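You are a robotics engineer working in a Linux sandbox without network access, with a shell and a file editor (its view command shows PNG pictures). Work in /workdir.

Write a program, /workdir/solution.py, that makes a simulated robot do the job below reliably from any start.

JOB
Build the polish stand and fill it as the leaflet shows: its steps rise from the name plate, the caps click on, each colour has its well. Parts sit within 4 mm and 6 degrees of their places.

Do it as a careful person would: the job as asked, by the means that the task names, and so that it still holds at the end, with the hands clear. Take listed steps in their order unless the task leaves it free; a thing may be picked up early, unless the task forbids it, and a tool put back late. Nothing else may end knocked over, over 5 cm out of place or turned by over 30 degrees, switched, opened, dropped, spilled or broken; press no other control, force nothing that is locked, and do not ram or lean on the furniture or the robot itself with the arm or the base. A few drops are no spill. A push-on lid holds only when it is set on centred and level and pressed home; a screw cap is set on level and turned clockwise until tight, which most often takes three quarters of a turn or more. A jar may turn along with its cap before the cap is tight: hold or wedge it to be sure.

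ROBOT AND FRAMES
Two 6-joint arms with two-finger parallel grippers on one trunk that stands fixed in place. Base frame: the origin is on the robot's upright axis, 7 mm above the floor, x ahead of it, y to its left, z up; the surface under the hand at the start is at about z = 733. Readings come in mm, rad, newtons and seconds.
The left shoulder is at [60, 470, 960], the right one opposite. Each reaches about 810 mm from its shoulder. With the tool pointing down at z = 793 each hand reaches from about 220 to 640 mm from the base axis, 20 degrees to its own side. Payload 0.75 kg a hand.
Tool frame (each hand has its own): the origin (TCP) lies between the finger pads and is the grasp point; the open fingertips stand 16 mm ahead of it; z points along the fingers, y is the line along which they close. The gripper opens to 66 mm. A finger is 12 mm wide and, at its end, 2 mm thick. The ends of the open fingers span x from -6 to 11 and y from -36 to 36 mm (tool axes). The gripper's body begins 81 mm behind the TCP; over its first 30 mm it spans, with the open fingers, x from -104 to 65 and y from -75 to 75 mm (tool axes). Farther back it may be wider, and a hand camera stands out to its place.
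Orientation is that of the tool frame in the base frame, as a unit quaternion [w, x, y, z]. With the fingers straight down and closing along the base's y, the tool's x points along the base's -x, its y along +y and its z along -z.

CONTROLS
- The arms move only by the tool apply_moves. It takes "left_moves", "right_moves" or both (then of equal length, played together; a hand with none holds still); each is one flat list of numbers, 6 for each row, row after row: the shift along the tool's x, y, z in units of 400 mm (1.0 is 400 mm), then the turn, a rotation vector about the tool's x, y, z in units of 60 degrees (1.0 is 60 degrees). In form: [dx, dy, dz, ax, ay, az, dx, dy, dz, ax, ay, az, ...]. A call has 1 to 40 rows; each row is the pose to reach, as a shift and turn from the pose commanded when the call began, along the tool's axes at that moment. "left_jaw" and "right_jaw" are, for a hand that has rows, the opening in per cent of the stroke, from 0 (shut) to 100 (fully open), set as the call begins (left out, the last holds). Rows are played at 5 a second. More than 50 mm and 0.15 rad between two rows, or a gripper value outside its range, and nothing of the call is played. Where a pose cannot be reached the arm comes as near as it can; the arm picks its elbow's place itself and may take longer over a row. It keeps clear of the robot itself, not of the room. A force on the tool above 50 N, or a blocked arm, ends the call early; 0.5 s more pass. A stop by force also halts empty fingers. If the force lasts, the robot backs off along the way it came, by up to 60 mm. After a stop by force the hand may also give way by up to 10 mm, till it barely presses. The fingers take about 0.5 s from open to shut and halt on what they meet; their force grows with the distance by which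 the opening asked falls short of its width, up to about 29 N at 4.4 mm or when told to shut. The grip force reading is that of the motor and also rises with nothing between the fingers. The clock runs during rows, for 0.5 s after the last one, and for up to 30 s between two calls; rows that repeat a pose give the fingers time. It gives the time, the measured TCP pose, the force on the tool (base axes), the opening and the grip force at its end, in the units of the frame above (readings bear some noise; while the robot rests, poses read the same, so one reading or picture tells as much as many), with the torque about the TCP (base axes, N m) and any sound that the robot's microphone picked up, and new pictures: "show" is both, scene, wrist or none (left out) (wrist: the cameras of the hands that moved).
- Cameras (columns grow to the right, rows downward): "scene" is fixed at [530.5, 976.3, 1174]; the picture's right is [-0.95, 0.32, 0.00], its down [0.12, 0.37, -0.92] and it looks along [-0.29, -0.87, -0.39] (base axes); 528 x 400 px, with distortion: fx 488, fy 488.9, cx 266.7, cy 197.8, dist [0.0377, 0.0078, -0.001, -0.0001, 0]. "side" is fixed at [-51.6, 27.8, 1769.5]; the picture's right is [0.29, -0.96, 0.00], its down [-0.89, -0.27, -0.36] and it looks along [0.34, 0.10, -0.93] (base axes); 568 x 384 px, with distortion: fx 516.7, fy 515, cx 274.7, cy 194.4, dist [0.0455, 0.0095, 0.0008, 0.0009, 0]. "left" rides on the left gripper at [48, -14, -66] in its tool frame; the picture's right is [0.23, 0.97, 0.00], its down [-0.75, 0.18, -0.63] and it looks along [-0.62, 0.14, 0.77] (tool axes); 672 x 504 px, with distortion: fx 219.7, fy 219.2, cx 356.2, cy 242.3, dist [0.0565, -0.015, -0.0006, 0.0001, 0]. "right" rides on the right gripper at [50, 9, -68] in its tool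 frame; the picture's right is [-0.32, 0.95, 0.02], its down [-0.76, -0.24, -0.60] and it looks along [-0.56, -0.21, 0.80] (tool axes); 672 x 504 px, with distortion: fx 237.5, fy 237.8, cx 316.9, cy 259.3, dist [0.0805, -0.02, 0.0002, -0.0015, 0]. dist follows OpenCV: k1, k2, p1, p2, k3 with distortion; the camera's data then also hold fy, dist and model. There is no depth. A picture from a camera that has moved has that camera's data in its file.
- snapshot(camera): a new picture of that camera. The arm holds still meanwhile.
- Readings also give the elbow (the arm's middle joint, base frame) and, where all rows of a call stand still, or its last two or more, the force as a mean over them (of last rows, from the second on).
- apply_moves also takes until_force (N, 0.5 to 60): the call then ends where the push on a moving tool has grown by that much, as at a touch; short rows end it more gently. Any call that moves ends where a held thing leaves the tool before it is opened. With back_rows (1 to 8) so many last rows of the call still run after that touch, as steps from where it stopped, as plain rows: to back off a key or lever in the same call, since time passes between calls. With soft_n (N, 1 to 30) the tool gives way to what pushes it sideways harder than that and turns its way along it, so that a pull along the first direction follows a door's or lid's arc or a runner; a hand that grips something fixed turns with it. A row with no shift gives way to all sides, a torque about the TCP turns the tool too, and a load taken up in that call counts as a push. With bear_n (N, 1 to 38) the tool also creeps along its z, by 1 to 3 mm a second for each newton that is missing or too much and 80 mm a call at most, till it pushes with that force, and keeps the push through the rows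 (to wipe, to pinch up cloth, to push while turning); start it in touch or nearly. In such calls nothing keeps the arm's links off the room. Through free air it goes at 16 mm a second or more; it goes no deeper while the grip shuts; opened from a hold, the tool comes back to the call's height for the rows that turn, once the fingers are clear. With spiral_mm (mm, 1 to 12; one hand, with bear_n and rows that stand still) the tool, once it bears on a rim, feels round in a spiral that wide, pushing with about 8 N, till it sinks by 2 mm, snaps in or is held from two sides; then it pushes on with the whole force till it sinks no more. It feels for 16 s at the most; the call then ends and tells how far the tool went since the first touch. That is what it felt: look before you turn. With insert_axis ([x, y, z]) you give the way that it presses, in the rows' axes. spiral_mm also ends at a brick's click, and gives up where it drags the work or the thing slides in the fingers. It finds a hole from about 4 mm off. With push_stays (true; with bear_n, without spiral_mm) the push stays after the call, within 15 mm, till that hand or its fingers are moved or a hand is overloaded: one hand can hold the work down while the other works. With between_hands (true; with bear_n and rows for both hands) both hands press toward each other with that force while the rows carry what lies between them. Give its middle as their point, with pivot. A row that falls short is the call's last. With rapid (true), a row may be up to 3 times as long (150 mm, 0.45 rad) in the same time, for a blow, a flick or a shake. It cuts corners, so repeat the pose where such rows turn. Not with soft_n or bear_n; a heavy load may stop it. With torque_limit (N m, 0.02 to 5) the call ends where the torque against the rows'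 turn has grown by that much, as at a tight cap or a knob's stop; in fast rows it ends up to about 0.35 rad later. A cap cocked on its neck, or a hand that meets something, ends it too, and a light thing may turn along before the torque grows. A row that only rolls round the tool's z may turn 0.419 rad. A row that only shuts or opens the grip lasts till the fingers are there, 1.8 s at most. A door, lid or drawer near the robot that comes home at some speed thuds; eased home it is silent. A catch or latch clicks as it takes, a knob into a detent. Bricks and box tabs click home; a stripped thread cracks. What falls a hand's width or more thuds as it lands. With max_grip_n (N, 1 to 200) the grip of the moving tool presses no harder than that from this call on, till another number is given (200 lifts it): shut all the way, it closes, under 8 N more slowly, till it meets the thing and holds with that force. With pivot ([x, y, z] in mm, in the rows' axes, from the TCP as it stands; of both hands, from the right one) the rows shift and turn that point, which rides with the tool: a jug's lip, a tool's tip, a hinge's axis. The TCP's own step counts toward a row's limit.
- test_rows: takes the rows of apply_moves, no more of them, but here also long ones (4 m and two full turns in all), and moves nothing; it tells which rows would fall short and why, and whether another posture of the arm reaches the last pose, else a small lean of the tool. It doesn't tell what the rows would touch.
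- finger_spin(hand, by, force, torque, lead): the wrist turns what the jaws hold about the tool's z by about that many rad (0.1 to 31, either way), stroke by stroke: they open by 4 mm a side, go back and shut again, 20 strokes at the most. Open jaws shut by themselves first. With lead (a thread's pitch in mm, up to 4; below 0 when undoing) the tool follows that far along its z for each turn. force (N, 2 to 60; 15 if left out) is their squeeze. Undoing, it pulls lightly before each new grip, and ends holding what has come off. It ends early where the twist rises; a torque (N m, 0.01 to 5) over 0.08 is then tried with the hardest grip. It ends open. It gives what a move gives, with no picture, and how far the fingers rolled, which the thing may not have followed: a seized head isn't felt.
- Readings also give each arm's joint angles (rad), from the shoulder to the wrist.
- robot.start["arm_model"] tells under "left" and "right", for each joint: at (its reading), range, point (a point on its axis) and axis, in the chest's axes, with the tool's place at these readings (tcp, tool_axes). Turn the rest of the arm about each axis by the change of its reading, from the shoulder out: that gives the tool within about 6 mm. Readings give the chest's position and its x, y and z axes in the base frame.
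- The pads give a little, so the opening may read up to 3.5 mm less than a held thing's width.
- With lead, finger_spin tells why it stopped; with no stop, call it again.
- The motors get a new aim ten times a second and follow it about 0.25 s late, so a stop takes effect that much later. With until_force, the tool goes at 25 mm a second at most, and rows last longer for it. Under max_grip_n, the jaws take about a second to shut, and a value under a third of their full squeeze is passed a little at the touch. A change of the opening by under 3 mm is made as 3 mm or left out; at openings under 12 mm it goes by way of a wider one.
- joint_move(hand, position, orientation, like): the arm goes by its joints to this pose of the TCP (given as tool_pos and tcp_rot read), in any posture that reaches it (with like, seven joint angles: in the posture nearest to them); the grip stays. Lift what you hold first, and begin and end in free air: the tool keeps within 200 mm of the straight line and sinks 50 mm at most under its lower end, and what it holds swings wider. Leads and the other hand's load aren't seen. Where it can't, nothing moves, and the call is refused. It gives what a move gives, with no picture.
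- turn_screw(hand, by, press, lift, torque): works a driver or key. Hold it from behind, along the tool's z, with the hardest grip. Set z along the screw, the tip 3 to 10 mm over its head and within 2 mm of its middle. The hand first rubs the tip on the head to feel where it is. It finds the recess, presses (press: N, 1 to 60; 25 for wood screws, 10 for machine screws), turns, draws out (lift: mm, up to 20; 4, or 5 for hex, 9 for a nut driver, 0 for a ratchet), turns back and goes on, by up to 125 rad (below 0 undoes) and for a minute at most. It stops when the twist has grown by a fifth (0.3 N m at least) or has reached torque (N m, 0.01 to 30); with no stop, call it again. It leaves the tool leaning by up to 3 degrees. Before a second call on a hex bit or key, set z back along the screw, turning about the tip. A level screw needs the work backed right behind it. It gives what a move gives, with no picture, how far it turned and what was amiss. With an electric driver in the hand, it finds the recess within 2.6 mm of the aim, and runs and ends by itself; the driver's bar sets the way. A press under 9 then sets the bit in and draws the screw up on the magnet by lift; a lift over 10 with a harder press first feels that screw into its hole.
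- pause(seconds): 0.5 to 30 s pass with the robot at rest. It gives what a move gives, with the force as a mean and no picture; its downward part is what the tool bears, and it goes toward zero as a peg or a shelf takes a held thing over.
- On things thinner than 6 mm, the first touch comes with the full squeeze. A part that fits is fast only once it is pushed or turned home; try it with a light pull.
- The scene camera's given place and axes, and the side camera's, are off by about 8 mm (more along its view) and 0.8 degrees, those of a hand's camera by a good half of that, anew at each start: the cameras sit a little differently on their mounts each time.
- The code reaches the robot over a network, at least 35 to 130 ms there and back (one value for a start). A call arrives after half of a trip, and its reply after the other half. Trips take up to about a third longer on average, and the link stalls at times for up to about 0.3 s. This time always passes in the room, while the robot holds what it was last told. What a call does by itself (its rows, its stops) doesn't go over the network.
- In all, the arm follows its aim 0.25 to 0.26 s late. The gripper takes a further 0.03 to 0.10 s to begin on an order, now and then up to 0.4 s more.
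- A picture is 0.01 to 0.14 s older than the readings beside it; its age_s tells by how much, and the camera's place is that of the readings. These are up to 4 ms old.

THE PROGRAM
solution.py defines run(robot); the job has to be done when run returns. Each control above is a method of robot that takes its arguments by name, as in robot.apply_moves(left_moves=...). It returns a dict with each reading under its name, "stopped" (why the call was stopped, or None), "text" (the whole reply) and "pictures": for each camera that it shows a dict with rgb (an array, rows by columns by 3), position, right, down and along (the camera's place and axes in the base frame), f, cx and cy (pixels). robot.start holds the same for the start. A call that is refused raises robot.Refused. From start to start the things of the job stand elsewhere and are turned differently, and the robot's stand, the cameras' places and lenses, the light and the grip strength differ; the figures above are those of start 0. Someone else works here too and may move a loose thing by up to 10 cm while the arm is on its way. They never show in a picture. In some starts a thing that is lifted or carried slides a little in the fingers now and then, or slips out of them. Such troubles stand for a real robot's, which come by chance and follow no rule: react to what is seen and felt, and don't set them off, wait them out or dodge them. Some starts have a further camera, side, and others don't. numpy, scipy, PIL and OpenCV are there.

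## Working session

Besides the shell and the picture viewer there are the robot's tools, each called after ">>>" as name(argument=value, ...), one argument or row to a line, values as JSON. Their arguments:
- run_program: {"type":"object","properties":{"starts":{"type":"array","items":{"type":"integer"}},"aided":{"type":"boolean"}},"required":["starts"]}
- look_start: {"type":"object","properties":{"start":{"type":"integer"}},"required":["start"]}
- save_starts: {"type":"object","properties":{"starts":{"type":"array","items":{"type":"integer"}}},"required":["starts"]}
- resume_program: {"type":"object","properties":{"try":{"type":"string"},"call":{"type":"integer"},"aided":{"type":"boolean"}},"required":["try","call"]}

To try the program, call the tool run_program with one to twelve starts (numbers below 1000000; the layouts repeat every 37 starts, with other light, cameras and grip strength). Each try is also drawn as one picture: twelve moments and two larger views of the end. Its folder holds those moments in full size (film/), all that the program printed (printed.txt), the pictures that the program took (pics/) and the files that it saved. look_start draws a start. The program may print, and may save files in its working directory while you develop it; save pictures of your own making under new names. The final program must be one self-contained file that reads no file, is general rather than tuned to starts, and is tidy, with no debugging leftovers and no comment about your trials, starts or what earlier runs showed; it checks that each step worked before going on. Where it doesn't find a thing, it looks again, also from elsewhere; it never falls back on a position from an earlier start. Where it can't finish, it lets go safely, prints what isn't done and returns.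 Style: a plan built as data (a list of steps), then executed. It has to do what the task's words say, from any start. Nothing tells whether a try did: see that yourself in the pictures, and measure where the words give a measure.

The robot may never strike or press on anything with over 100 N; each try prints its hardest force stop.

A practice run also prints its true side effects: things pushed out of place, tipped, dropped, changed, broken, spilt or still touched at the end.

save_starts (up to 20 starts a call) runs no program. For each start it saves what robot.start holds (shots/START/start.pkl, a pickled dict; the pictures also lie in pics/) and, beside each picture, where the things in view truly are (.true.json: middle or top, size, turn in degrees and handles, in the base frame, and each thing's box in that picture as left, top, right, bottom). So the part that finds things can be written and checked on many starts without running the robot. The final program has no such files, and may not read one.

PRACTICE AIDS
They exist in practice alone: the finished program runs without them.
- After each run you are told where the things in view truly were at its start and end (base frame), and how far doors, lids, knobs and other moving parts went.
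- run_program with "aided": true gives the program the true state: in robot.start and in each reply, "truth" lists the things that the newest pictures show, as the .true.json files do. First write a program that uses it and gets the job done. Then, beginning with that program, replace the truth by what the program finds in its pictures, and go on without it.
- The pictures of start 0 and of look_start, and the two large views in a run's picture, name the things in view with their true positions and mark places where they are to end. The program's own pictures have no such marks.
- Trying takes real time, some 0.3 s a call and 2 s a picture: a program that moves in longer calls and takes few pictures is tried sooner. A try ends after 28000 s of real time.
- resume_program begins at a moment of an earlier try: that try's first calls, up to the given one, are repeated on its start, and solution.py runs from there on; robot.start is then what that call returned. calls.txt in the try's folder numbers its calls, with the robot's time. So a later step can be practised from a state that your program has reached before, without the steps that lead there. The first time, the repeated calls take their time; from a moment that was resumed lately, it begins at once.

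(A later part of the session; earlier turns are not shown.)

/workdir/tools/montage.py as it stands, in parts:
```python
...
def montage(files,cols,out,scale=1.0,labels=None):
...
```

```bash
cd /workdir && ls -la . src tools exp runs
```

```text
.:
total 52
drwxr-xr-x 10 agent agent 4096 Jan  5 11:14 .
drwxr-xr-x 22 root  root  4096 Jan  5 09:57 ..
drwxr-xr-x  2 agent agent 4096 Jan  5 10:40 exp
drwxr-xr-x  2 agent agent 4096 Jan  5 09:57 pics
drwxr-xr-x 15 agent agent 4096 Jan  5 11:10 runs
drwxr-xr-x 39 agent agent 4096 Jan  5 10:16 shots
-rw-r--r--  1 agent agent 4820 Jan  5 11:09 solution.py
drwxr-xr-x  2 agent agent 4096 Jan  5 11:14 src
drwxr-xr-x  3 agent agent 4096 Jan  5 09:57 start0
drwxr-xr-x  2 agent agent 4096 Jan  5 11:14 tools
drwxr-xr-x  2 agent agent 4096 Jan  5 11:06 view

exp:
total 16
drwxr-xr-x  2 agent agent 4096 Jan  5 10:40 .
drwxr-xr-x 10 agent agent 4096 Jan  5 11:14 ..
-rw-r--r--  1 agent agent 2012 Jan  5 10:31 lib0.py
-rw-r--r--  1 agent agent 3692 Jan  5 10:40 lib1.py

runs:
total 60
drwxr-xr-x 15 agent agent 4096 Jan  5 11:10 .
drwxr-xr-x 10 agent agent 4096 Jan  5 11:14 ..
drwxr-xr-x  3 agent agent 4096 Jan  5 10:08 002_start1
drwxr-xr-x  4 agent agent 4096 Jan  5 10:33 004_start0
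drwxr-xr-x  4 agent agent 4096 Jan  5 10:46 005_start1
drwxr-xr-x  4 agent agent 4096 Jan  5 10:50 005_start13
drwxr-xr-x  4 agent agent 4096 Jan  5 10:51 005_start19
drwxr-xr-x  4 agent agent 4096 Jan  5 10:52 005_start27
drwxr-xr-x  4 agent agent 4096 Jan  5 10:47 005_start4
drwxr-xr-x  4 agent agent 4096 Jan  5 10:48 005_start7
drwxr-xr-x  4 agent agent 4096 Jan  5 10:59 006_start13
drwxr-xr-x  4 agent agent 4096 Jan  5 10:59 006_start9
drwxr-xr-x  4 agent agent 4096 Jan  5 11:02 007_start13
drwxr-xr-x  4 agent agent 4096 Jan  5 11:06 008_start13
drwxr-xr-x  4 agent agent 4096 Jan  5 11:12 009_start13

src:
total 24
drwxr-xr-x  2 agent agent 4096 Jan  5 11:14 .
drwxr-xr-x 10 agent agent 4096 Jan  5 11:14 ..
-rw-r--r--  1 agent agent 2742 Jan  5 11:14 10_geometry.py
-rw-r--r--  1 agent agent 2836 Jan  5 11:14 20_linkage.py
-rw-r--r--  1 agent agent 7219 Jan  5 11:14 30_views.py

tools:
total 48
drwxr-xr-x  2 agent agent 4096 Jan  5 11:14 .
drwxr-xr-x 10 agent agent 4096 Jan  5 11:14 ..
-rw-r--r--  1 agent agent 3832 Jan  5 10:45 ba.py
-rw-r--r--  1 agent agent 1189 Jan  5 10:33 cam.py
-rw-r--r--  1 agent agent 1288 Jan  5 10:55 fit2.py
-rw-r--r--  1 agent agent 1313 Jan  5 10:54 fiterr.py
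-rw-r--r--  1 agent agent  733 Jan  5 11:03 fr.py
-rw-r--r--  1 agent agent 1043 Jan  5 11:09 fr2.py
-rw-r--r--  1 agent agent  559 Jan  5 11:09 fr3.py
-rw-r--r--  1 agent agent  831 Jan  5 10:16 montage.py
-rw-r--r--  1 agent agent 1022 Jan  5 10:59 plot.py
-rw-r--r--  1 agent agent 2369 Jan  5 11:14 testcal.py
```

```bash
cd /workdir && cat src/*.py
```

```text
# ---------------------------------------------------------------- poses (4 x 4, mm)

X, Y, Z = np.eye(3)


def unit(v):
    return v / np.maximum(norm(v, axis=-1, keepdims=True), 1e-9)


def dot(a, b):
    return np.einsum("...i,...i->...", a, b)


def frame(position=(0, 0, 0), rotation=np.eye(3)):
    position, rotation = np.asarray(position, float), np.asarray(rotation, float)
    pose = np.zeros(np.broadcast_shapes(position.shape[:-1], rotation.shape[:-2]) + (4, 4))
    pose[..., :3, :3], pose[..., :3, 3], pose[..., 3, 3] = rotation, position, 1
    return pose


def turn(axis, angle):
    """Turn about the axis named "x", "y" or "z"; the angle may be an array."""
    i, j = {"x": (1, 2), "y": (2, 0), "z": (0, 1)}[axis]
    pose = np.zeros(np.shape(angle) + (4, 4)) + np.eye(4)
    pose[..., i, i] = pose[..., j, j] = np.cos(angle)
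    pose[..., j, i], pose[..., i, j] = np.sin(angle), -np.sin(angle)
    return pose


def origin(pose):
    return pose[..., :3, 3]


def inverse(pose):
    back = np.swapaxes(pose[..., :3, :3], -1, -2)
    return frame(-dot(back, origin(pose)[..., None, :]), back)


def carry(pose, points):
    """Points (n, 3) given in a pose's own axes, in the axes that the pose is given in."""
    points = np.asarray(points, float)
    if points.ndim == 1:
        return pose[..., :3, :3] @ points + origin(pose)
    return points @ np.swapaxes(pose[..., :3, :3], -1, -2) + origin(pose)[..., None, :]


def nudge(pose, step):
    """Shift by step[:3] and turn about the pose's own origin by the rotation vector step[3:]."""
    step = np.asarray(step, float)
    spin = Rotation.from_rotvec(step[..., 3:]).as_matrix()
    return frame(origin(pose) + step[..., :3], spin @ pose[..., :3, :3])


def between(first, second):
    """The step that nudges the first pose into the second."""
    spin = second[..., :3, :3] @ np.swapaxes(first[..., :3, :3], -1, -2)
    return np.concatenate([origin(second) - origin(first), Rotation.from_matrix(spin).as_rotvec()], -1)


def raised(pose, height):
    return frame(np.multiply.outer(height, Z)) @ pose


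def heading(vector):
    return np.arctan2(vector[..., 1], vector[..., 0])


def angle_between(a, b):
    return np.arctan2(norm(np.cross(a, b), axis=-1), dot(a, b))


def swing(pose, source, target):
    """The pose after the least turn about its origin that takes one direction into another."""
    axis = np.cross(source, target)
    if norm(axis) < 1e-6:
        axis = np.cross(source, [0.6, 0.64, 0.48])
    return nudge(pose, np.r_[0, 0, 0, unit(axis) * angle_between(source, target)])


def grid(*axes):
    return np.stack(np.meshgrid(*axes, indexing="ij"), -1).astype(float)


def combinations(*axes):
    return grid(*axes).reshape(-1, len(axes))
# ---------------------------------------------------------------- arm kinematics

MOVING = [0, 1, 3, 4, 5, 6]


class Linkage:
    """One arm's links. Angles: waist, shoulder, elbow, forearm roll, wrist pitch, tool roll."""

    def __init__(self, model, chest):
        points, axes = np.array(model["point"]), np.array(model["axis"])
        mirror = np.sign(axes[0, 2])
        self.signs = np.array([mirror, 1, 1, mirror, 1, mirror])
        self.shoulder = points[1] + chest
        upper = points[3] - points[1]
        self.upper, self.fore = norm(upper), norm(points[5] - points[3])
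        self.hand = norm(model["tcp"] - points[5])
        self.crook = np.arctan2(np.cross(Z, upper) @ axes[1], upper[2]) - model["at"][1]
        self.low, self.high = np.array(model["range"])[MOVING].T
        self.low[[2, 4]] = self.crook + 0.1, 0.15

    def links(self, angles):
        """The pose of the link behind each joint."""
        a = np.moveaxis(angles, -1, 0)
        waist = frame(self.shoulder) @ turn("z", a[0])
        upper = waist @ turn("y", a[1] + self.crook)
        fore = upper @ frame(self.upper * Z) @ turn("y", a[2] - self.crook)
        rolled = fore @ frame(self.fore * Z) @ turn("z", a[3])
        wrist = rolled @ turn("y", a[4])
        return waist, upper, fore, rolled, wrist, wrist @ frame(self.hand * Z) @ turn("z", a[5])

    def tool(self, angles):
        return self.links(angles)[-1]

    def rates(self, angles, point):
        """Shift of a point on the hand and turn of the hand for each joint's radian (6 x 6)."""
        links = self.links(angles)
        axes = np.array([link[:3, k] for link, k in zip(links, (2, 1, 1, 2, 1, 2))])
        return np.c_[np.cross(axes, point - origin(np.array(links))), axes].T

    def angles(self, pose):
        """Joint angles for tool poses; out of reach they are those of the outstretched arm."""
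        wrist = origin(pose) - self.hand * pose[..., :3, 2] - self.shoulder
        cosine = (dot(wrist, wrist) - self.upper ** 2 - self.fore ** 2) / (2 * self.upper * self.fore)
        bend = np.arccos(np.clip(cosine, -1, 1))
        waist = heading(wrist)
        lean = (np.arctan2(norm(wrist[..., :2], axis=-1), wrist[..., 2])
                - np.arctan2(self.fore * np.sin(bend), self.upper + self.fore * np.cos(bend)))
        m = turn("y", -lean - bend) @ turn("z", -waist) @ pose
        return np.stack([waist, lean - self.crook, bend + self.crook,
                         np.arctan2(m[..., 1, 2], m[..., 0, 2]),
                         np.arccos(np.clip(m[..., 2, 2], -1, 1)),
                         np.arctan2(m[..., 2, 1], -m[..., 2, 0])], -1)

    def slack(self, angles):
        """How far the tightest joint is from its limit (rad); below zero it is past it."""
        return np.minimum(angles - self.low, self.high - angles).min(-1)
# ---------------------------------------------------------------- pictures and self-calibration

# Expected size of an arm's unknown errors: six joint offsets, six joint gains and the shift
# and turn of its camera on the bracket.
ERROR_SIZE = np.r_[np.radians([0.7, 0.7, 0.7, 3, 1.2, 1.5]), [0.003] + [0.006] * 4 + [0.001],
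                   [4.0] * 3, [0.007] * 3]
MID_POSTURE = np.array([0, 0.5, 1.2, 0, 1.4, 0])
VIEW_SLACK = np.array([0.35] * 3 + [0.0009] * 3)


class View:
    """A hand camera's picture, with the readings that went with it."""

    def __init__(self, arm, picture):
        self.arm, self.angles, self.opening = arm, arm.angles, arm.opening
        self.rgb = np.ascontiguousarray(picture["rgb"], np.uint8)
        axes = np.array([picture["right"], picture["down"], picture["along"]]).T
        self.read = frame(picture["position"], Rotation.from_matrix(axes).as_matrix())
        self.read_tool = arm.read
        self.focal = np.array([picture["f"], picture.get("fy", picture["f"])])
        self.centre = np.array([picture["cx"], picture["cy"]])
        self.lens = np.array(picture.get("dist", np.zeros(5)), float)
        self.extra = np.zeros(6)
        self.locate()

    def locate(self):
        """Work out the true poses of camera and tool from the arm's present calibration."""
        correction = self.arm.correction(self.angles)
        self.tool = correction @ self.read_tool
        self.mounted = correction @ self.read @ nudge(np.eye(4), self.arm.errors[12:])
        self.pose = nudge(self.mounted, self.extra)
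        self.eye = origin(self.pose)

    def project(self, points):
        """Pixels of points; those behind or far beside the camera land outside the picture."""
        local = (points - self.eye) @ self.pose[:3, :3]
        depth = np.maximum(local[..., 2], 1e-3)
        x, y = local[..., 0] / depth, local[..., 1] / depth
        shrink = np.minimum(1, 6 / np.maximum(np.hypot(x, y), 1))
        x, y = x * shrink, y * shrink
        r = np.minimum(x * x + y * y, LENS_LIMIT)
        k1, k2, p1, p2, k3 = self.lens
        radial = 1 + r * (k1 + r * (k2 + r * k3))
        bent = np.stack([x * radial + 2 * p1 * x * y + p2 * (r + 2 * x * x),
                         y * radial + p1 * (r + 2 * y * y) + 2 * p2 * x * y], -1)
        return bent * self.focal + self.centre

    def bearings(self, pixels):
        """Unit directions of pixels in the camera's axes."""
        flat = ((np.asarray(pixels, float) - self.centre) / self.focal).reshape(-1, 1, 2)
        flat = cv2.undistortPointsIter(flat, np.eye(3), self.lens, None, None, (3, 20, 1e-6))[:, 0]
        return unit(np.c_[flat, np.ones(len(flat))])

    def rays(self, pixels):
        return self.bearings(pixels) @ self.pose[:3, :3].T

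    def find_features(self):
        sift = cv2.SIFT_create(contrastThreshold=0.015)
        keys, codes = sift.detectAndCompute(cv2.cvtColor(self.rgb, cv2.COLOR_RGB2GRAY), self.feature_mask())
        if len(keys) < 10:
            return False
        best = np.argsort([-key.response for key in keys])[:900]
        self.spots = self.bearings([np.subtract(keys[k].pt, SIFT_SHIFT) for k in best])
        self.codes = codes[best].astype(np.uint8)
        return True


def root_codes(view):
    codes = view.codes.astype(np.float32)
    return np.sqrt(codes / np.maximum(codes.sum(1, keepdims=True), 1))


class Calibration:
    """Finds the arms' errors from features that several of their pictures share."""

    def __init__(self, arms):
        self.arms, self.views = arms, []
        self.pairs, self.spots = np.zeros((0, 2), int), np.zeros((0, 2, 3))

    def add(self, view, partners=None):
        if not view.find_features():
            return
        codes, rows = root_codes(view), np.arange(len(view.spots))
        for index in range(len(self.views)) if partners is None else partners:
            other = self.views[index]
            likeness = codes @ root_codes(other).T
            mate = likeness.argmax(1)
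            best = likeness[rows, mate]
            mutual = likeness.max(0)[mate] == best
            likeness[rows, mate] = 0
            doubt = (1 - best) / np.maximum(1 - likeness.max(1), 1e-6)
            good = np.flatnonzero(mutual & (doubt < 0.55))
            if len(good) >= 8:
                good = good[np.linspace(0, len(good) - 1, min(len(good), 50)).astype(int)]
                self.pairs = np.r_[self.pairs, [[len(self.views), index]] * len(good)]
                self.spots = np.r_[self.spots, np.stack([view.spots[good], other.spots[mate[good]]], 1)]
        self.views.append(view)

    def misses(self):
        """By what angle the two rays of each match miss, and how that changes with both poses."""
        poses = np.array([view.pose for view in self.views])[self.pairs]
        a, b = np.moveaxis(dot(poses[..., :3, :3], self.spots[..., None, :]), 1, 0)
        span = origin(poses[:, 1]) - origin(poses[:, 0])
        turn_a, turn_b = np.cross(a, np.cross(b, span)), np.cross(b, np.cross(span, a))
        size = np.sqrt(dot(turn_a, turn_a) + dot(turn_b, turn_b)) + 5
        normal = np.cross(a, b)
        shift = normal - unit(span) * dot(normal, unit(span))[:, None]
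        return dot(span, normal) / size, np.c_[-shift, turn_a, shift, turn_b] / size[:, None]

    def sensitivity(self):
        """How every view's pose changes with the arms' errors."""
        table = np.zeros((len(self.views), 6, len(self.arms), len(ERROR_SIZE)))
        for block, view in zip(table, self.views):
            joints = view.arm.linkage.rates(view.arm.true_angles(view.angles), view.eye)
            block[:, self.arms.index(view.arm)] = np.c_[
                joints, joints * (view.angles - MID_POSTURE), np.kron(np.eye(2), view.pose[:3, :3])]
        return table.reshape(6 * len(self.views), -1)

    def solve(self, gates):
        """Robust Gauss-Newton steps, one for each gate; gives the number of matches that agree."""
        count = len(self.views)
        columns = (self.pairs[:, :, None] * 6 + np.arange(6)).ravel()
        prior = np.r_[np.tile(ERROR_SIZE, len(self.arms)), np.tile(VIEW_SLACK, count)] ** -2
        for gate in gates:
            miss, slope = self.misses()
            weight = 1 / (1 + (miss / gate) ** 2) / max(gate, 0.002)
            rows = csr_matrix(((slope * weight[:, None]).ravel(), columns, np.arange(len(miss) + 1) * 12),
                              (len(miss), 6 * count))
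            curve, pull = (rows.T @ rows).toarray(), rows.T @ (miss * weight)
            link = self.sensitivity()
            mixed = link.T @ curve
            now = np.concatenate([arm.errors for arm in self.arms] + [view.extra for view in self.views])
            now = now - np.linalg.solve(np.block([[mixed @ link, mixed], [mixed.T, curve]]) + np.diag(prior),
                                        np.r_[link.T @ pull, pull] + prior * now)
            for arm, errors in zip(self.arms, now[:-6 * count].reshape(len(self.arms), -1)):
                arm.errors = errors
            for view, extra in zip(self.views, now[-6 * count:].reshape(-1, 6)):
                view.extra = extra
                view.locate()
        return int(np.sum(abs(self.misses()[0]) < 0.002))
```

```bash
cd /workdir && cat exp/lib1.py && cat tools/cam.py tools/montage.py tools/testcal.py && ls exp && cat solution.py | tail -60
```

```text
import numpy as np, pickle, time
from scipy.spatial.transform import Rotation as Rot
def q2R(q): return Rot.from_quat([q[1],q[2],q[3],q[0]]).as_matrix()
def Rz(a): c,s=np.cos(a),np.sin(a);return np.array([[c,-s,0],[s,c,0],[0,0,1.]])
def Ry(a): c,s=np.cos(a),np.sin(a);return np.array([[c,0,s],[0,1,0],[-s,0,c]])
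def Rx(a): c,s=np.cos(a),np.sin(a);return np.array([[1,0,0],[0,c,-s],[0,s,c]])
rad=np.radians
def ori(yaw=0,tilt=0,spin=0): return Rz(rad(yaw))@Ry(np.pi-rad(tilt))@Rz(rad(spin))
SH={'left':np.array([60,470,960.]),'right':np.array([60,-470,960.])}
L1,L2,L3,OFF=305.85,300.,199.7,0.19595
LO=np.array([-3.05,-1.81,0.3,-3.05,0.2,-3.03]);HI=np.array([3.05,1.22,3.1,3.05,2.19,3.03])
def fk(n,a):
    A=Rz(a[0]);B=A@Ry(a[1]+a[2]);R=B@Rz(a[3])@Ry(a[4])@Rz(a[5])
    return SH[n]+(A@Ry(a[1]+OFF))[:,2]*L1+B[:,2]*L2+R[:,2]*L3,R
def ik(n,p,R,check=True):
    w=p-R[:,2]*L3-SH[n];d=np.linalg.norm(w);c=(d*d-L1*L1-L2*L2)/(2*L1*L2)
    if abs(c)>1: return None
    e=np.arccos(c);a1=np.arctan2(w[1],w[0]);a2=np.arctan2(np.hypot(w[0],w[1]),w[2])-np.arctan2(L2*np.sin(e),L1+L2*c)-OFF;a3=e+OFF
    M=(Rz(a1)@Ry(a2+a3)).T@R
    a=np.array([a1,a2,a3,np.arctan2(M[1,2],M[0,2]),np.arccos(np.clip(M[2,2],-1,1)),np.arctan2(M[2,1],-M[2,0])])
    if check and((a<LO).any() or (a>HI).any()): return None
    return a
def joints(r,n):
    q=np.array(r[n+'_joint angles'])[[0,1,3,4,5,6]]
    return q*([-1,1,1,-1,1,-1] if n=='left' else 1)
def pose(r,n): return np.array(r[n+'_tool_pos'],float),q2R(r[n+'_tcp_rot'])
LOG=[]
class Arm:
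    def __init__(s,robot,n):
        s.r=robot;s.n=n;s.last=robot.start
        s.p,s.R=pose(robot.start,n)
    def play(s,poses,jaw=None,show=None,verbose=False,tag='',**kw):
        rows=[]
        for p,R in poses: rows+=list(s.R.T@(p-s.p)/400)+list(Rot.from_matrix(s.R.T@R).as_rotvec()/rad(60))
        a={s.n+'_moves':[float(x) for x in rows]}
        if jaw is not None:a[s.n+'_jaw']=jaw
        if show:a['show']=show
        t=time.time()
        r=s.r.apply_moves(**a,**kw);s.p,s.R=poses[-1];s.last=r
        p,R=pose(r,s.n)
        print(len(LOG)+1,tag,s.n,'cmd',s.p.round(1),'err',(p-s.p).round(1),np.degrees(Rot.from_matrix(R@s.R.T).as_rotvec()).round(1),'F',r[s.n+'_force'],'op',r[s.n+'_opening'],r[s.n+'_gripper_force'],r['stopped'],r.get('sound',''),'t',r['time_s'],round(time.time()-t,1))
        if verbose: print(r['text'])
        LOG.append(dict(hand=s.n,p=s.p,R=s.R,r=r,tag=tag))
        return r
    def go(s,p=None,R=None,step=30,hold=0,**kw):
        p=s.p if p is None else np.array(p,float);R=s.R if R is None else R
        d=p-s.p;rv=Rot.from_matrix(s.R.T@R).as_rotvec()
        n=int(max(1,np.ceil(np.linalg.norm(d)/step),np.ceil(np.linalg.norm(rv)/0.14)))
        return s.play([(s.p+d*i/n,s.R@Rot.from_rotvec(rv*i/n).as_matrix()) for i in list(range(1,n+1))+[n]*hold],**kw)
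    def goj(s,b,k=1,show=None,hold=0,**kw):
        a=ik(s.n,s.p,s.R,False);pb=fk(s.n,b)[0];pa=s.p
        for n in range(1,200):
            P=[(pa+(pb-pa)*i/n,fk(s.n,a+(b-a)*i/n)[1]) for i in range(n+1)]
            if all(np.linalg.norm(u[0]-v[0])<45*k and Rot.from_matrix(u[1].T@v[1]).magnitude()<0.125*k for u,v in zip(P,P[1:])):break
        P=P[1:];m=int(16/k)
        if k>1:kw['rapid']=True
        while len(P)>m: s.play(P[:m],**kw);P=P[m:]
        return s.play(P+P[-1:]*hold,show=show,**kw)
    def snap(s,cam=None,tag=''):
        r=s.r.snapshot(camera=cam or s.n);LOG.append(dict(hand=s.n,p=s.p,R=s.R,r=r,tag=tag));return r
def save():
    import cv2
    for l in LOG:
        for c,p in l['r'].get('pictures',{}).items():
            if 'rgb' in p: p['jpg']=cv2.imencode('.jpg',p.pop('rgb')[...,::-1],[1,97])[1]
    pickle.dump(LOG,open('log.pkl','wb'))
import numpy as np,cv2,json
class Cam:
    def __init__(s,d):
        if isinstance(d,str): d=json.load(open(d))
        s.p=np.array(d['position'],float);R=np.array([d['right'],d['down'],d['along']],float).T
        u,_,v=np.linalg.svd(R);s.R=u@v
        s.K=np.array([[d['f'],0,d['cx']],[0,d.get('fy',d['f']),d['cy']],[0,0,1.]]);s.d=np.array(d.get('dist',[0]*5),float)
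    def proj(s,P):
        c=(np.asarray(P,float)-s.p)@s.R;z=np.maximum(c[...,2],1e-3);x=c[...,0]/z;y=c[...,1]/z
        r=np.minimum(x*x+y*y,4.5);k1,k2,p1,p2,k3=s.d;f=1+k1*r+k2*r*r+k3*r**3
        return np.stack([(x*f+2*p1*x*y+p2*(r+2*x*x))*s.K[0,0]+s.K[0,2],(y*f+p1*(r+2*y*y)+2*p2*x*y)*s.K[1,1]+s.K[1,2]],-1)
    def ray(s,uv):
        uv=np.asarray(uv,float);n=cv2.undistortPointsIter(uv.reshape(-1,1,2),s.K,s.d,None,None,(3,30,1e-6)).reshape(-1,2)
        r=np.c_[n,np.ones(len(n))]@s.R.T;return (r/np.linalg.norm(r,axis=1)[:,None]).reshape(uv.shape[:-1]+(3,))
def ortho(img,cam,z,x0,x1,y0,y1,res):
    xs=np.arange(x1,x0,-res);ys=np.arange(y1,y0,-res)
    X,Y=np.meshgrid(xs,ys,indexing='ij');uv=cam.proj(np.stack([X,Y,X*0+z],-1)).astype(np.float32)
    return cv2.remap(img,uv[...,0],uv[...,1],cv2.INTER_CUBIC)
import sys,cv2,numpy as np
def montage(files,cols,out,scale=1.0,labels=None):
    ims=[cv2.imread(f) if isinstance(f,str) else f for f in files]
    ims=[cv2.resize(i,None,fx=scale,fy=scale,interpolation=cv2.INTER_CUBIC if scale>1 else cv2.INTER_AREA) for i in ims]
    h=max(i.shape[0] for i in ims);w=max(i.shape[1] for i in ims)
    rows=(len(ims)+cols-1)//cols
    M=np.zeros((rows*h,cols*w,3),np.uint8)
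    for k,i in enumerate(ims):
        r,c=divmod(k,cols);M[r*h:r*h+i.shape[0],c*w:c*w+i.shape[1]]=i
        l=labels[k] if labels else (files[k][-30:] if isinstance(files[k],str) else str(k))
        cv2.putText(M,l,(c*w+3,r*h+14),0,0.5,(0,0,0),3);cv2.putText(M,l,(c*w+3,r*h+14),0,0.5,(0,255,255),1)
    cv2.imwrite(out,M)
if __name__=='__main__':
    montage(sys.argv[4:],int(sys.argv[2]),sys.argv[1],float(sys.argv[3]))
import os;os.environ['OMP_NUM_THREADS']=os.environ['OPENBLAS_NUM_THREADS']='1'
import numpy as np,cv2,pickle,sys,time
from numpy.linalg import norm
from scipy.spatial.transform import Rotation
from scipy.sparse import csr_matrix
sys.path[:0]=['tools','exp']
np.set_printoptions(precision=2,suppress=True,linewidth=170)
LENS_LIMIT=3.0
for f in('10_geometry','20_linkage','30_views'):exec(open(f'src/{f}.py').read())
class Arm:
    def __init__(s,n,st): s.name=n;s.linkage=Linkage(st['arm_model'][n],np.array(st['chest position']));s.errors=np.zeros(18)
    def note(s,r):
        n=s.name;s.angles=np.array(r[n+'_joint angles'])[MOVING]*s.linkage.signs;s.opening=r[n+'_opening'];s.read=frame(r[n+'_tool_pos'],Rotation.from_quat(np.roll(r[n+'_tcp_rot'],-1)).as_matrix())
    def true_angles(s,a):return a+s.errors[:6]+s.errors[6:12]*(a-MID_POSTURE)
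    def correction(s,a):return s.linkage.tool(s.true_angles(a))@inverse(s.linkage.tool(a))
View.feature_mask=lambda v:v.arm.mask
if __name__=='__main__':
  for s in(1,4,13):
   for SIFT_SHIFT in(-.25,.25,.75):
    st=pickle.load(open(f'shots/{s}/start.pkl','rb'));A={n:Arm(n,st) for n in('left','right')};V=[]
    for l in pickle.load(open(f'runs/005_start{s}/log.pkl','rb')):
        p=l['r'].get('pictures',{}).get(l['hand'])
        if p and l['tag']=='cal':
            p['rgb']=cv2.imdecode(p['jpg'],1)[...,::-1];A[l['hand']].note(l['r']);V.append(View(A[l['hand']],p))
    for a in A.values():
        a.mask=cv2.erode((np.percentile([v.rgb.max(2) for v in V if v.arm is a],80,axis=0)>110).astype(np.uint8),np.ones((13,13)))
    res=[]
    for sub in(V,V[::2],V[1::2]):
        for a in A.values():a.errors=np.zeros(18)
        for v in V:v.extra=np.zeros(6);v.locate()
        t=time.time();C=Calibration(list(A.values()))
        for v in sub:C.add(v)
        t1=time.time();n=C.solve([.08,.04,.02,.01,.005,.003,.002,.002,.002])
        for v in V:v.locate()
        res.append(np.array([v.mounted for v in V]))
        d=between(res[0],res[-1])
        print(s,SIFT_SHIFT,n,len(C.pairs),'med %.5f'%np.median(abs(C.misses()[0])),'%.1f %.1f'%(t1-t,time.time()-t1),'extra',np.std([v.extra for v in sub],0)*[1,1,1,57,57,57],'diff',d.std(0)*[1,1,1,57,57,57])
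        if SIFT_SHIFT!=.25:break
    print('  fk-read',np.std([between(v.arm.linkage.tool(v.angles),v.read_tool) for v in V],0),[v.lens for v in(V[0],V[-1])])
lib0.py
lib1.py
class Arm:
    def __init__(s,robot,n):
        s.r=robot;s.n=n;s.last=robot.start
        s.p,s.R=pose(robot.start,n)
    def play(s,poses,jaw=None,show=None,verbose=False,tag='',**kw):
        rows=[]
        for p,R in poses: rows+=list(s.R.T@(p-s.p)/400)+list(Rot.from_matrix(s.R.T@R).as_rotvec()/rad(60))
        a={s.n+'_moves':[float(x) for x in rows]}
        if jaw is not None:a[s.n+'_jaw']=jaw
        if show:a['show']=show
        t=time.time()
        r=s.r.apply_moves(**a,**kw);s.p,s.R=poses[-1];s.last=r
        p,R=pose(r,s.n)
        print(len(LOG)+1,tag,s.n,'cmd',s.p.round(1),'err',(p-s.p).round(1),np.degrees(Rot.from_matrix(R@s.R.T).as_rotvec()).round(1),'F',r[s.n+'_force'],'op',r[s.n+'_opening'],r[s.n+'_gripper_force'],r['stopped'],r.get('sound',''),'t',r['time_s'],round(time.time()-t,1))
        if verbose: print(r['text'])
        LOG.append(dict(hand=s.n,p=s.p,R=s.R,r=r,tag=tag))
        return r
    def go(s,p=None,R=None,step=30,hold=0,**kw):
        p=s.p if p is None else np.array(p,float);R=s.R if R is None else R
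        d=p-s.p;rv=Rot.from_matrix(s.R.T@R).as_rotvec()
        n=int(max(1,np.ceil(np.linalg.norm(d)/step),np.ceil(np.linalg.norm(rv)/0.14)))
        return s.play([(s.p+d*i/n,s.R@Rot.from_rotvec(rv*i/n).as_matrix()) for i in list(range(1,n+1))+[n]*hold],**kw)
    def goj(s,b,k=1,show=None,hold=0,**kw):
        a=ik(s.n,s.p,s.R,False);pb=fk(s.n,b)[0];pa=s.p
        for n in range(1,200):
            P=[(pa+(pb-pa)*i/n,fk(s.n,a+(b-a)*i/n)[1]) for i in range(n+1)]
            if all(np.linalg.norm(u[0]-v[0])<45*k and Rot.from_matrix(u[1].T@v[1]).magnitude()<0.125*k for u,v in zip(P,P[1:])):break
        P=P[1:];m=int(16/k)
        if k>1:kw['rapid']=True
        while len(P)>m: s.play(P[:m],**kw);P=P[m:]
        return s.play(P+P[-1:]*hold,show=show,**kw)
    def snap(s,cam=None,tag=''):
        r=s.r.snapshot(camera=cam or s.n);LOG.append(dict(hand=s.n,p=s.p,R=s.R,r=r,tag=tag));return r
def save():
    import cv2
    for l in LOG:
        for c,p in l['r'].get('pictures',{}).items():
            if 'rgb' in p: p['jpg']=cv2.imencode('.jpg',p.pop('rgb')[...,::-1],[1,97])[1]
    pickle.dump(LOG,open('log.pkl','wb'))
import os,sys
def run(robot):
    sys.stdout=open('out.txt','w')
    n='left';A=Arm(robot,n);D=[]
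    def jm(p,R,tag):
        x,y,z,w=Rot.from_matrix(R).as_quat()
        r=robot.joint_move(hand=n,position=p.tolist(),orientation=[w,x,y,z],like=robot.start[n+'_joint angles']);A.p,A.R=p,R;rec(r,tag)
    def rec(r,tag): D.append((tag,A.p,A.R,r));pickle.dump(D,open('log.pkl','wb'))
    p0=np.array([520,130,900.]);R0=ori(-36,15);jm(p0,R0,'a')
    rec(A.go(p0-[0,0,20]),'a')
    for i in range(12): rec(A.go(),'zero')
    for i in range(12): rec(A.go(A.p+[0,0,.001*(-1)**i]),'tiny')
    for i in range(12): rec(A.go(A.p+[0,0,.1*(-1)**i]),'.1')
    for i in range(12): rec(A.go(A.p+[0,0,1*(-1)**i]),'1')
    for i in range(12): rec(A.go(A.p+[0,0,1*(-1)**i],hold=4),'1hold')
    for i in range(20): rec(A.go(A.p+[0,0,-1]),'down1')
    for i in range(12): rec(A.go(p0),'up');rec(A.go(p0-[0,0,30],step=5),'down30')
    for i in range(12): jm(A.p+[0,0,.1*(-1)**i],R0,'jm')
    for i in range(16): jm(A.p+[.4,0,0],R0,'jmx')
    for i in range(16): rec(A.go(A.p+[.4,0,0]),'x')
    for i in range(6): rec(robot.pause(seconds=1),'pause')
```

```bash
cd /workdir && ls view runs/004_start0 runs/004_start0/pics | head -120; cat shots/0/pics/000_scene.true.json | head -80
```

```text
runs/004_start0:
calls.txt
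film
film.png
log.pkl
pics
printed.txt
solution.py

runs/004_start0/pics:
000_left.json
000_left.png
000_right.json
000_right.png
000_scene.json
000_scene.png
000_side.json
000_side.png
002_right.json
002_right.png
003_left.json
003_left.png
004_left.json
004_left.png
006_left.json
006_left.png
007_left.json
007_left.png
008_left.json
008_left.png
009_left.json
009_left.png
011_left.json
011_left.png
012_left.json
012_left.png
013_left.json
013_left.png
016_left.json
016_left.png
017_left.json
017_left.png
020_left.json
020_left.png
021_left.json
021_left.png
023_left.json
023_left.png
024_left.json
024_left.png
027_left.json
027_left.png
028_left.json
028_left.png
029_left.json
029_left.png
030_left.json
030_left.png
030_scene.json
030_scene.png

view:
a.png
b.png
c.png
{"time_s": 0.0, "things": [{"name": "stepped side", "centre": [349.0, 341.0, 797.0], "size": [8.0, 132.0, 108.0], "yaw": 90.0, "tilt": 0, "foot_top_z": [743.0, 851.0], "box": [210, 225, 293, 293]}, {"name": "stepped side", "centre": [350.0, 295.0, 797.0], "size": [8.0, 132.0, 108.0], "yaw": 90.0, "tilt": 0, "foot_top_z": [743.0, 851.0], "box": [204, 212, 282, 277]}, {"name": "bamboo shelf", "centre": [217.0, 368.0, 750.0], "size": [182.0, 42.0, 13.0], "yaw": -88.0, "tilt": 0, "foot_top_z": [743.0, 756.0], "box": [302, 251, 377, 321]}, {"name": "gel polish bottle", "centre": [309.0, 18.0, 776.0], "size": [28.0, 28.0, 67.0], "yaw": 141.0, "tilt": 0, "foot_top_z": [743.0, 810.0], "box": [221, 179, 234, 211]}, {"name": "gel polish bottle", "centre": [280.0, -31.0, 776.0], "size": [28.0, 28.0, 67.0], "yaw": 91.0, "tilt": 0, "foot_top_z": [743.0, 810.0], "box": [231, 170, 241, 201]}, {"name": "gel polish bottle", "centre": [433.0, -57.0, 776.0], "size": [28.0, 28.0, 67.0], "yaw": -52.0, "tilt": 0, "foot_top_z":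 [743.0, 810.0], "box": [161, 173, 172, 204]}, {"name": "bamboo shelf", "centre": [232.0, 142.0, 750.0], "size": [182.0, 42.0, 13.0], "yaw": 93.0, "tilt": 0, "foot_top_z": [743.0, 756.0], "box": [255, 204, 309, 249]}, {"name": "gel polish bottle", "centre": [451.0, -231.0, 747.0], "size": [28.0, 28.0, 67.0], "yaw": -178.0, "tilt": 90, "foot_top_z": [728.0, 766.0], "box": [145, 170, 157, 186]}, {"name": "gel polish bottle", "centre": [373.0, -146.0, 776.0], "size": [28.0, 28.0, 67.0], "yaw": 99.0, "tilt": 0, "foot_top_z": [743.0, 810.0], "box": [180, 159, 192, 188]}, {"name": "gel polish bottle", "centre": [307.0, -138.0, 776.0], "size": [28.0, 28.0, 67.0], "yaw": 28.0, "tilt": 0, "foot_top_z": [743.0, 810.0], "box": [207, 157, 219, 186]}, {"name": "bamboo shelf", "centre": [229.0, -65.0, 750.0], "size": [182.0, 42.0, 13.0], "yaw": 89.0, "tilt": 0, "foot_top_z": [743.0, 756.0], "box": [238, 173, 272, 207]}, {"name": "gel polish bottle", "centre": [449.0, 25.0, 776.0], "size": [28.0, 28.0, 67.0], "yaw": 80.0, "tilt": 0, "foot_top_z": [743.0, 810.0], "box": [156, 187, 170, 221]}, {"name": "gel polish bottle", "centre": [379.0, 14.0, 776.0], "size": [28.0, 28.0, 67.0], "yaw": -2.0, "tilt": 0, "foot_top_z": [743.0, 810.0], "box": [188, 181, 202, 214]}, {"name": "gel polish bottle", "centre": [337.0, -31.0, 776.0], "size": [28.0, 28.0, 67.0], "yaw": 145.0, "tilt": 0, "foot_top_z": [743.0, 810.0], "box": [204, 172, 217, 204]}, {"name": "peg cap", "centre": [417.0, 541.0, 740.0], "size": [15.0, 15.0, 12.0], "yaw": -80.0, "tilt": 0, "foot_top_z": [733.0, 746.0]}, {"name": "peg cap", "centre": [470.0, 418.0, 740.0], "size": [15.0, 15.0, 12.0], "yaw": -35.0, "tilt": 0, "foot_top_z": [733.0, 746.0], "box": [178, 331, 189, 345]}]}
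```

View /workdir/start0/pics/000_side.png

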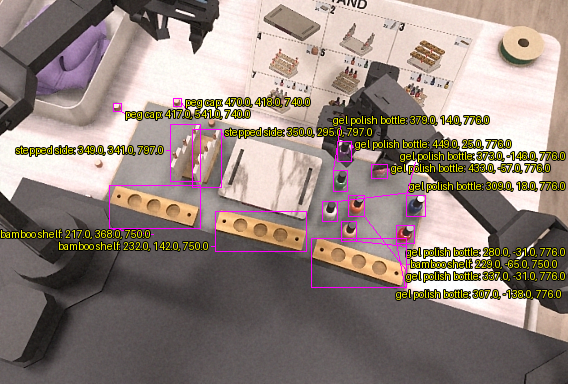

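View /workdir/start0/pics/000_scene.png

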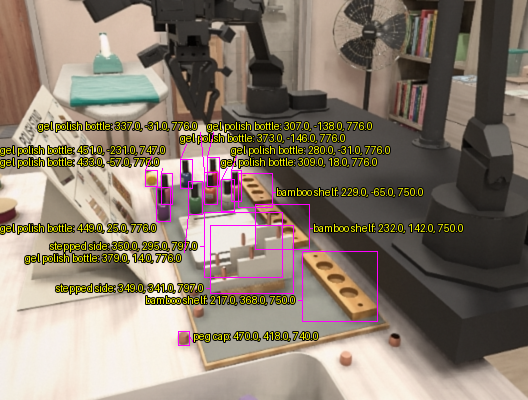

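```bash
cd /workdir && python -c "
import sys;sys.path.insert(0,'tools')
from montage import *
fs=['runs/004_start0/pics/%03d_left.png'%i for i in (6,8,11,13,16,17,20,21,23,24,27,29)]
montage([cv2.imread(f)[::-1,::-1].copy() for f in fs],3,'view/a.png',0.9,[f[-12:] for f in fs])
"
```

```text
(no output)
```

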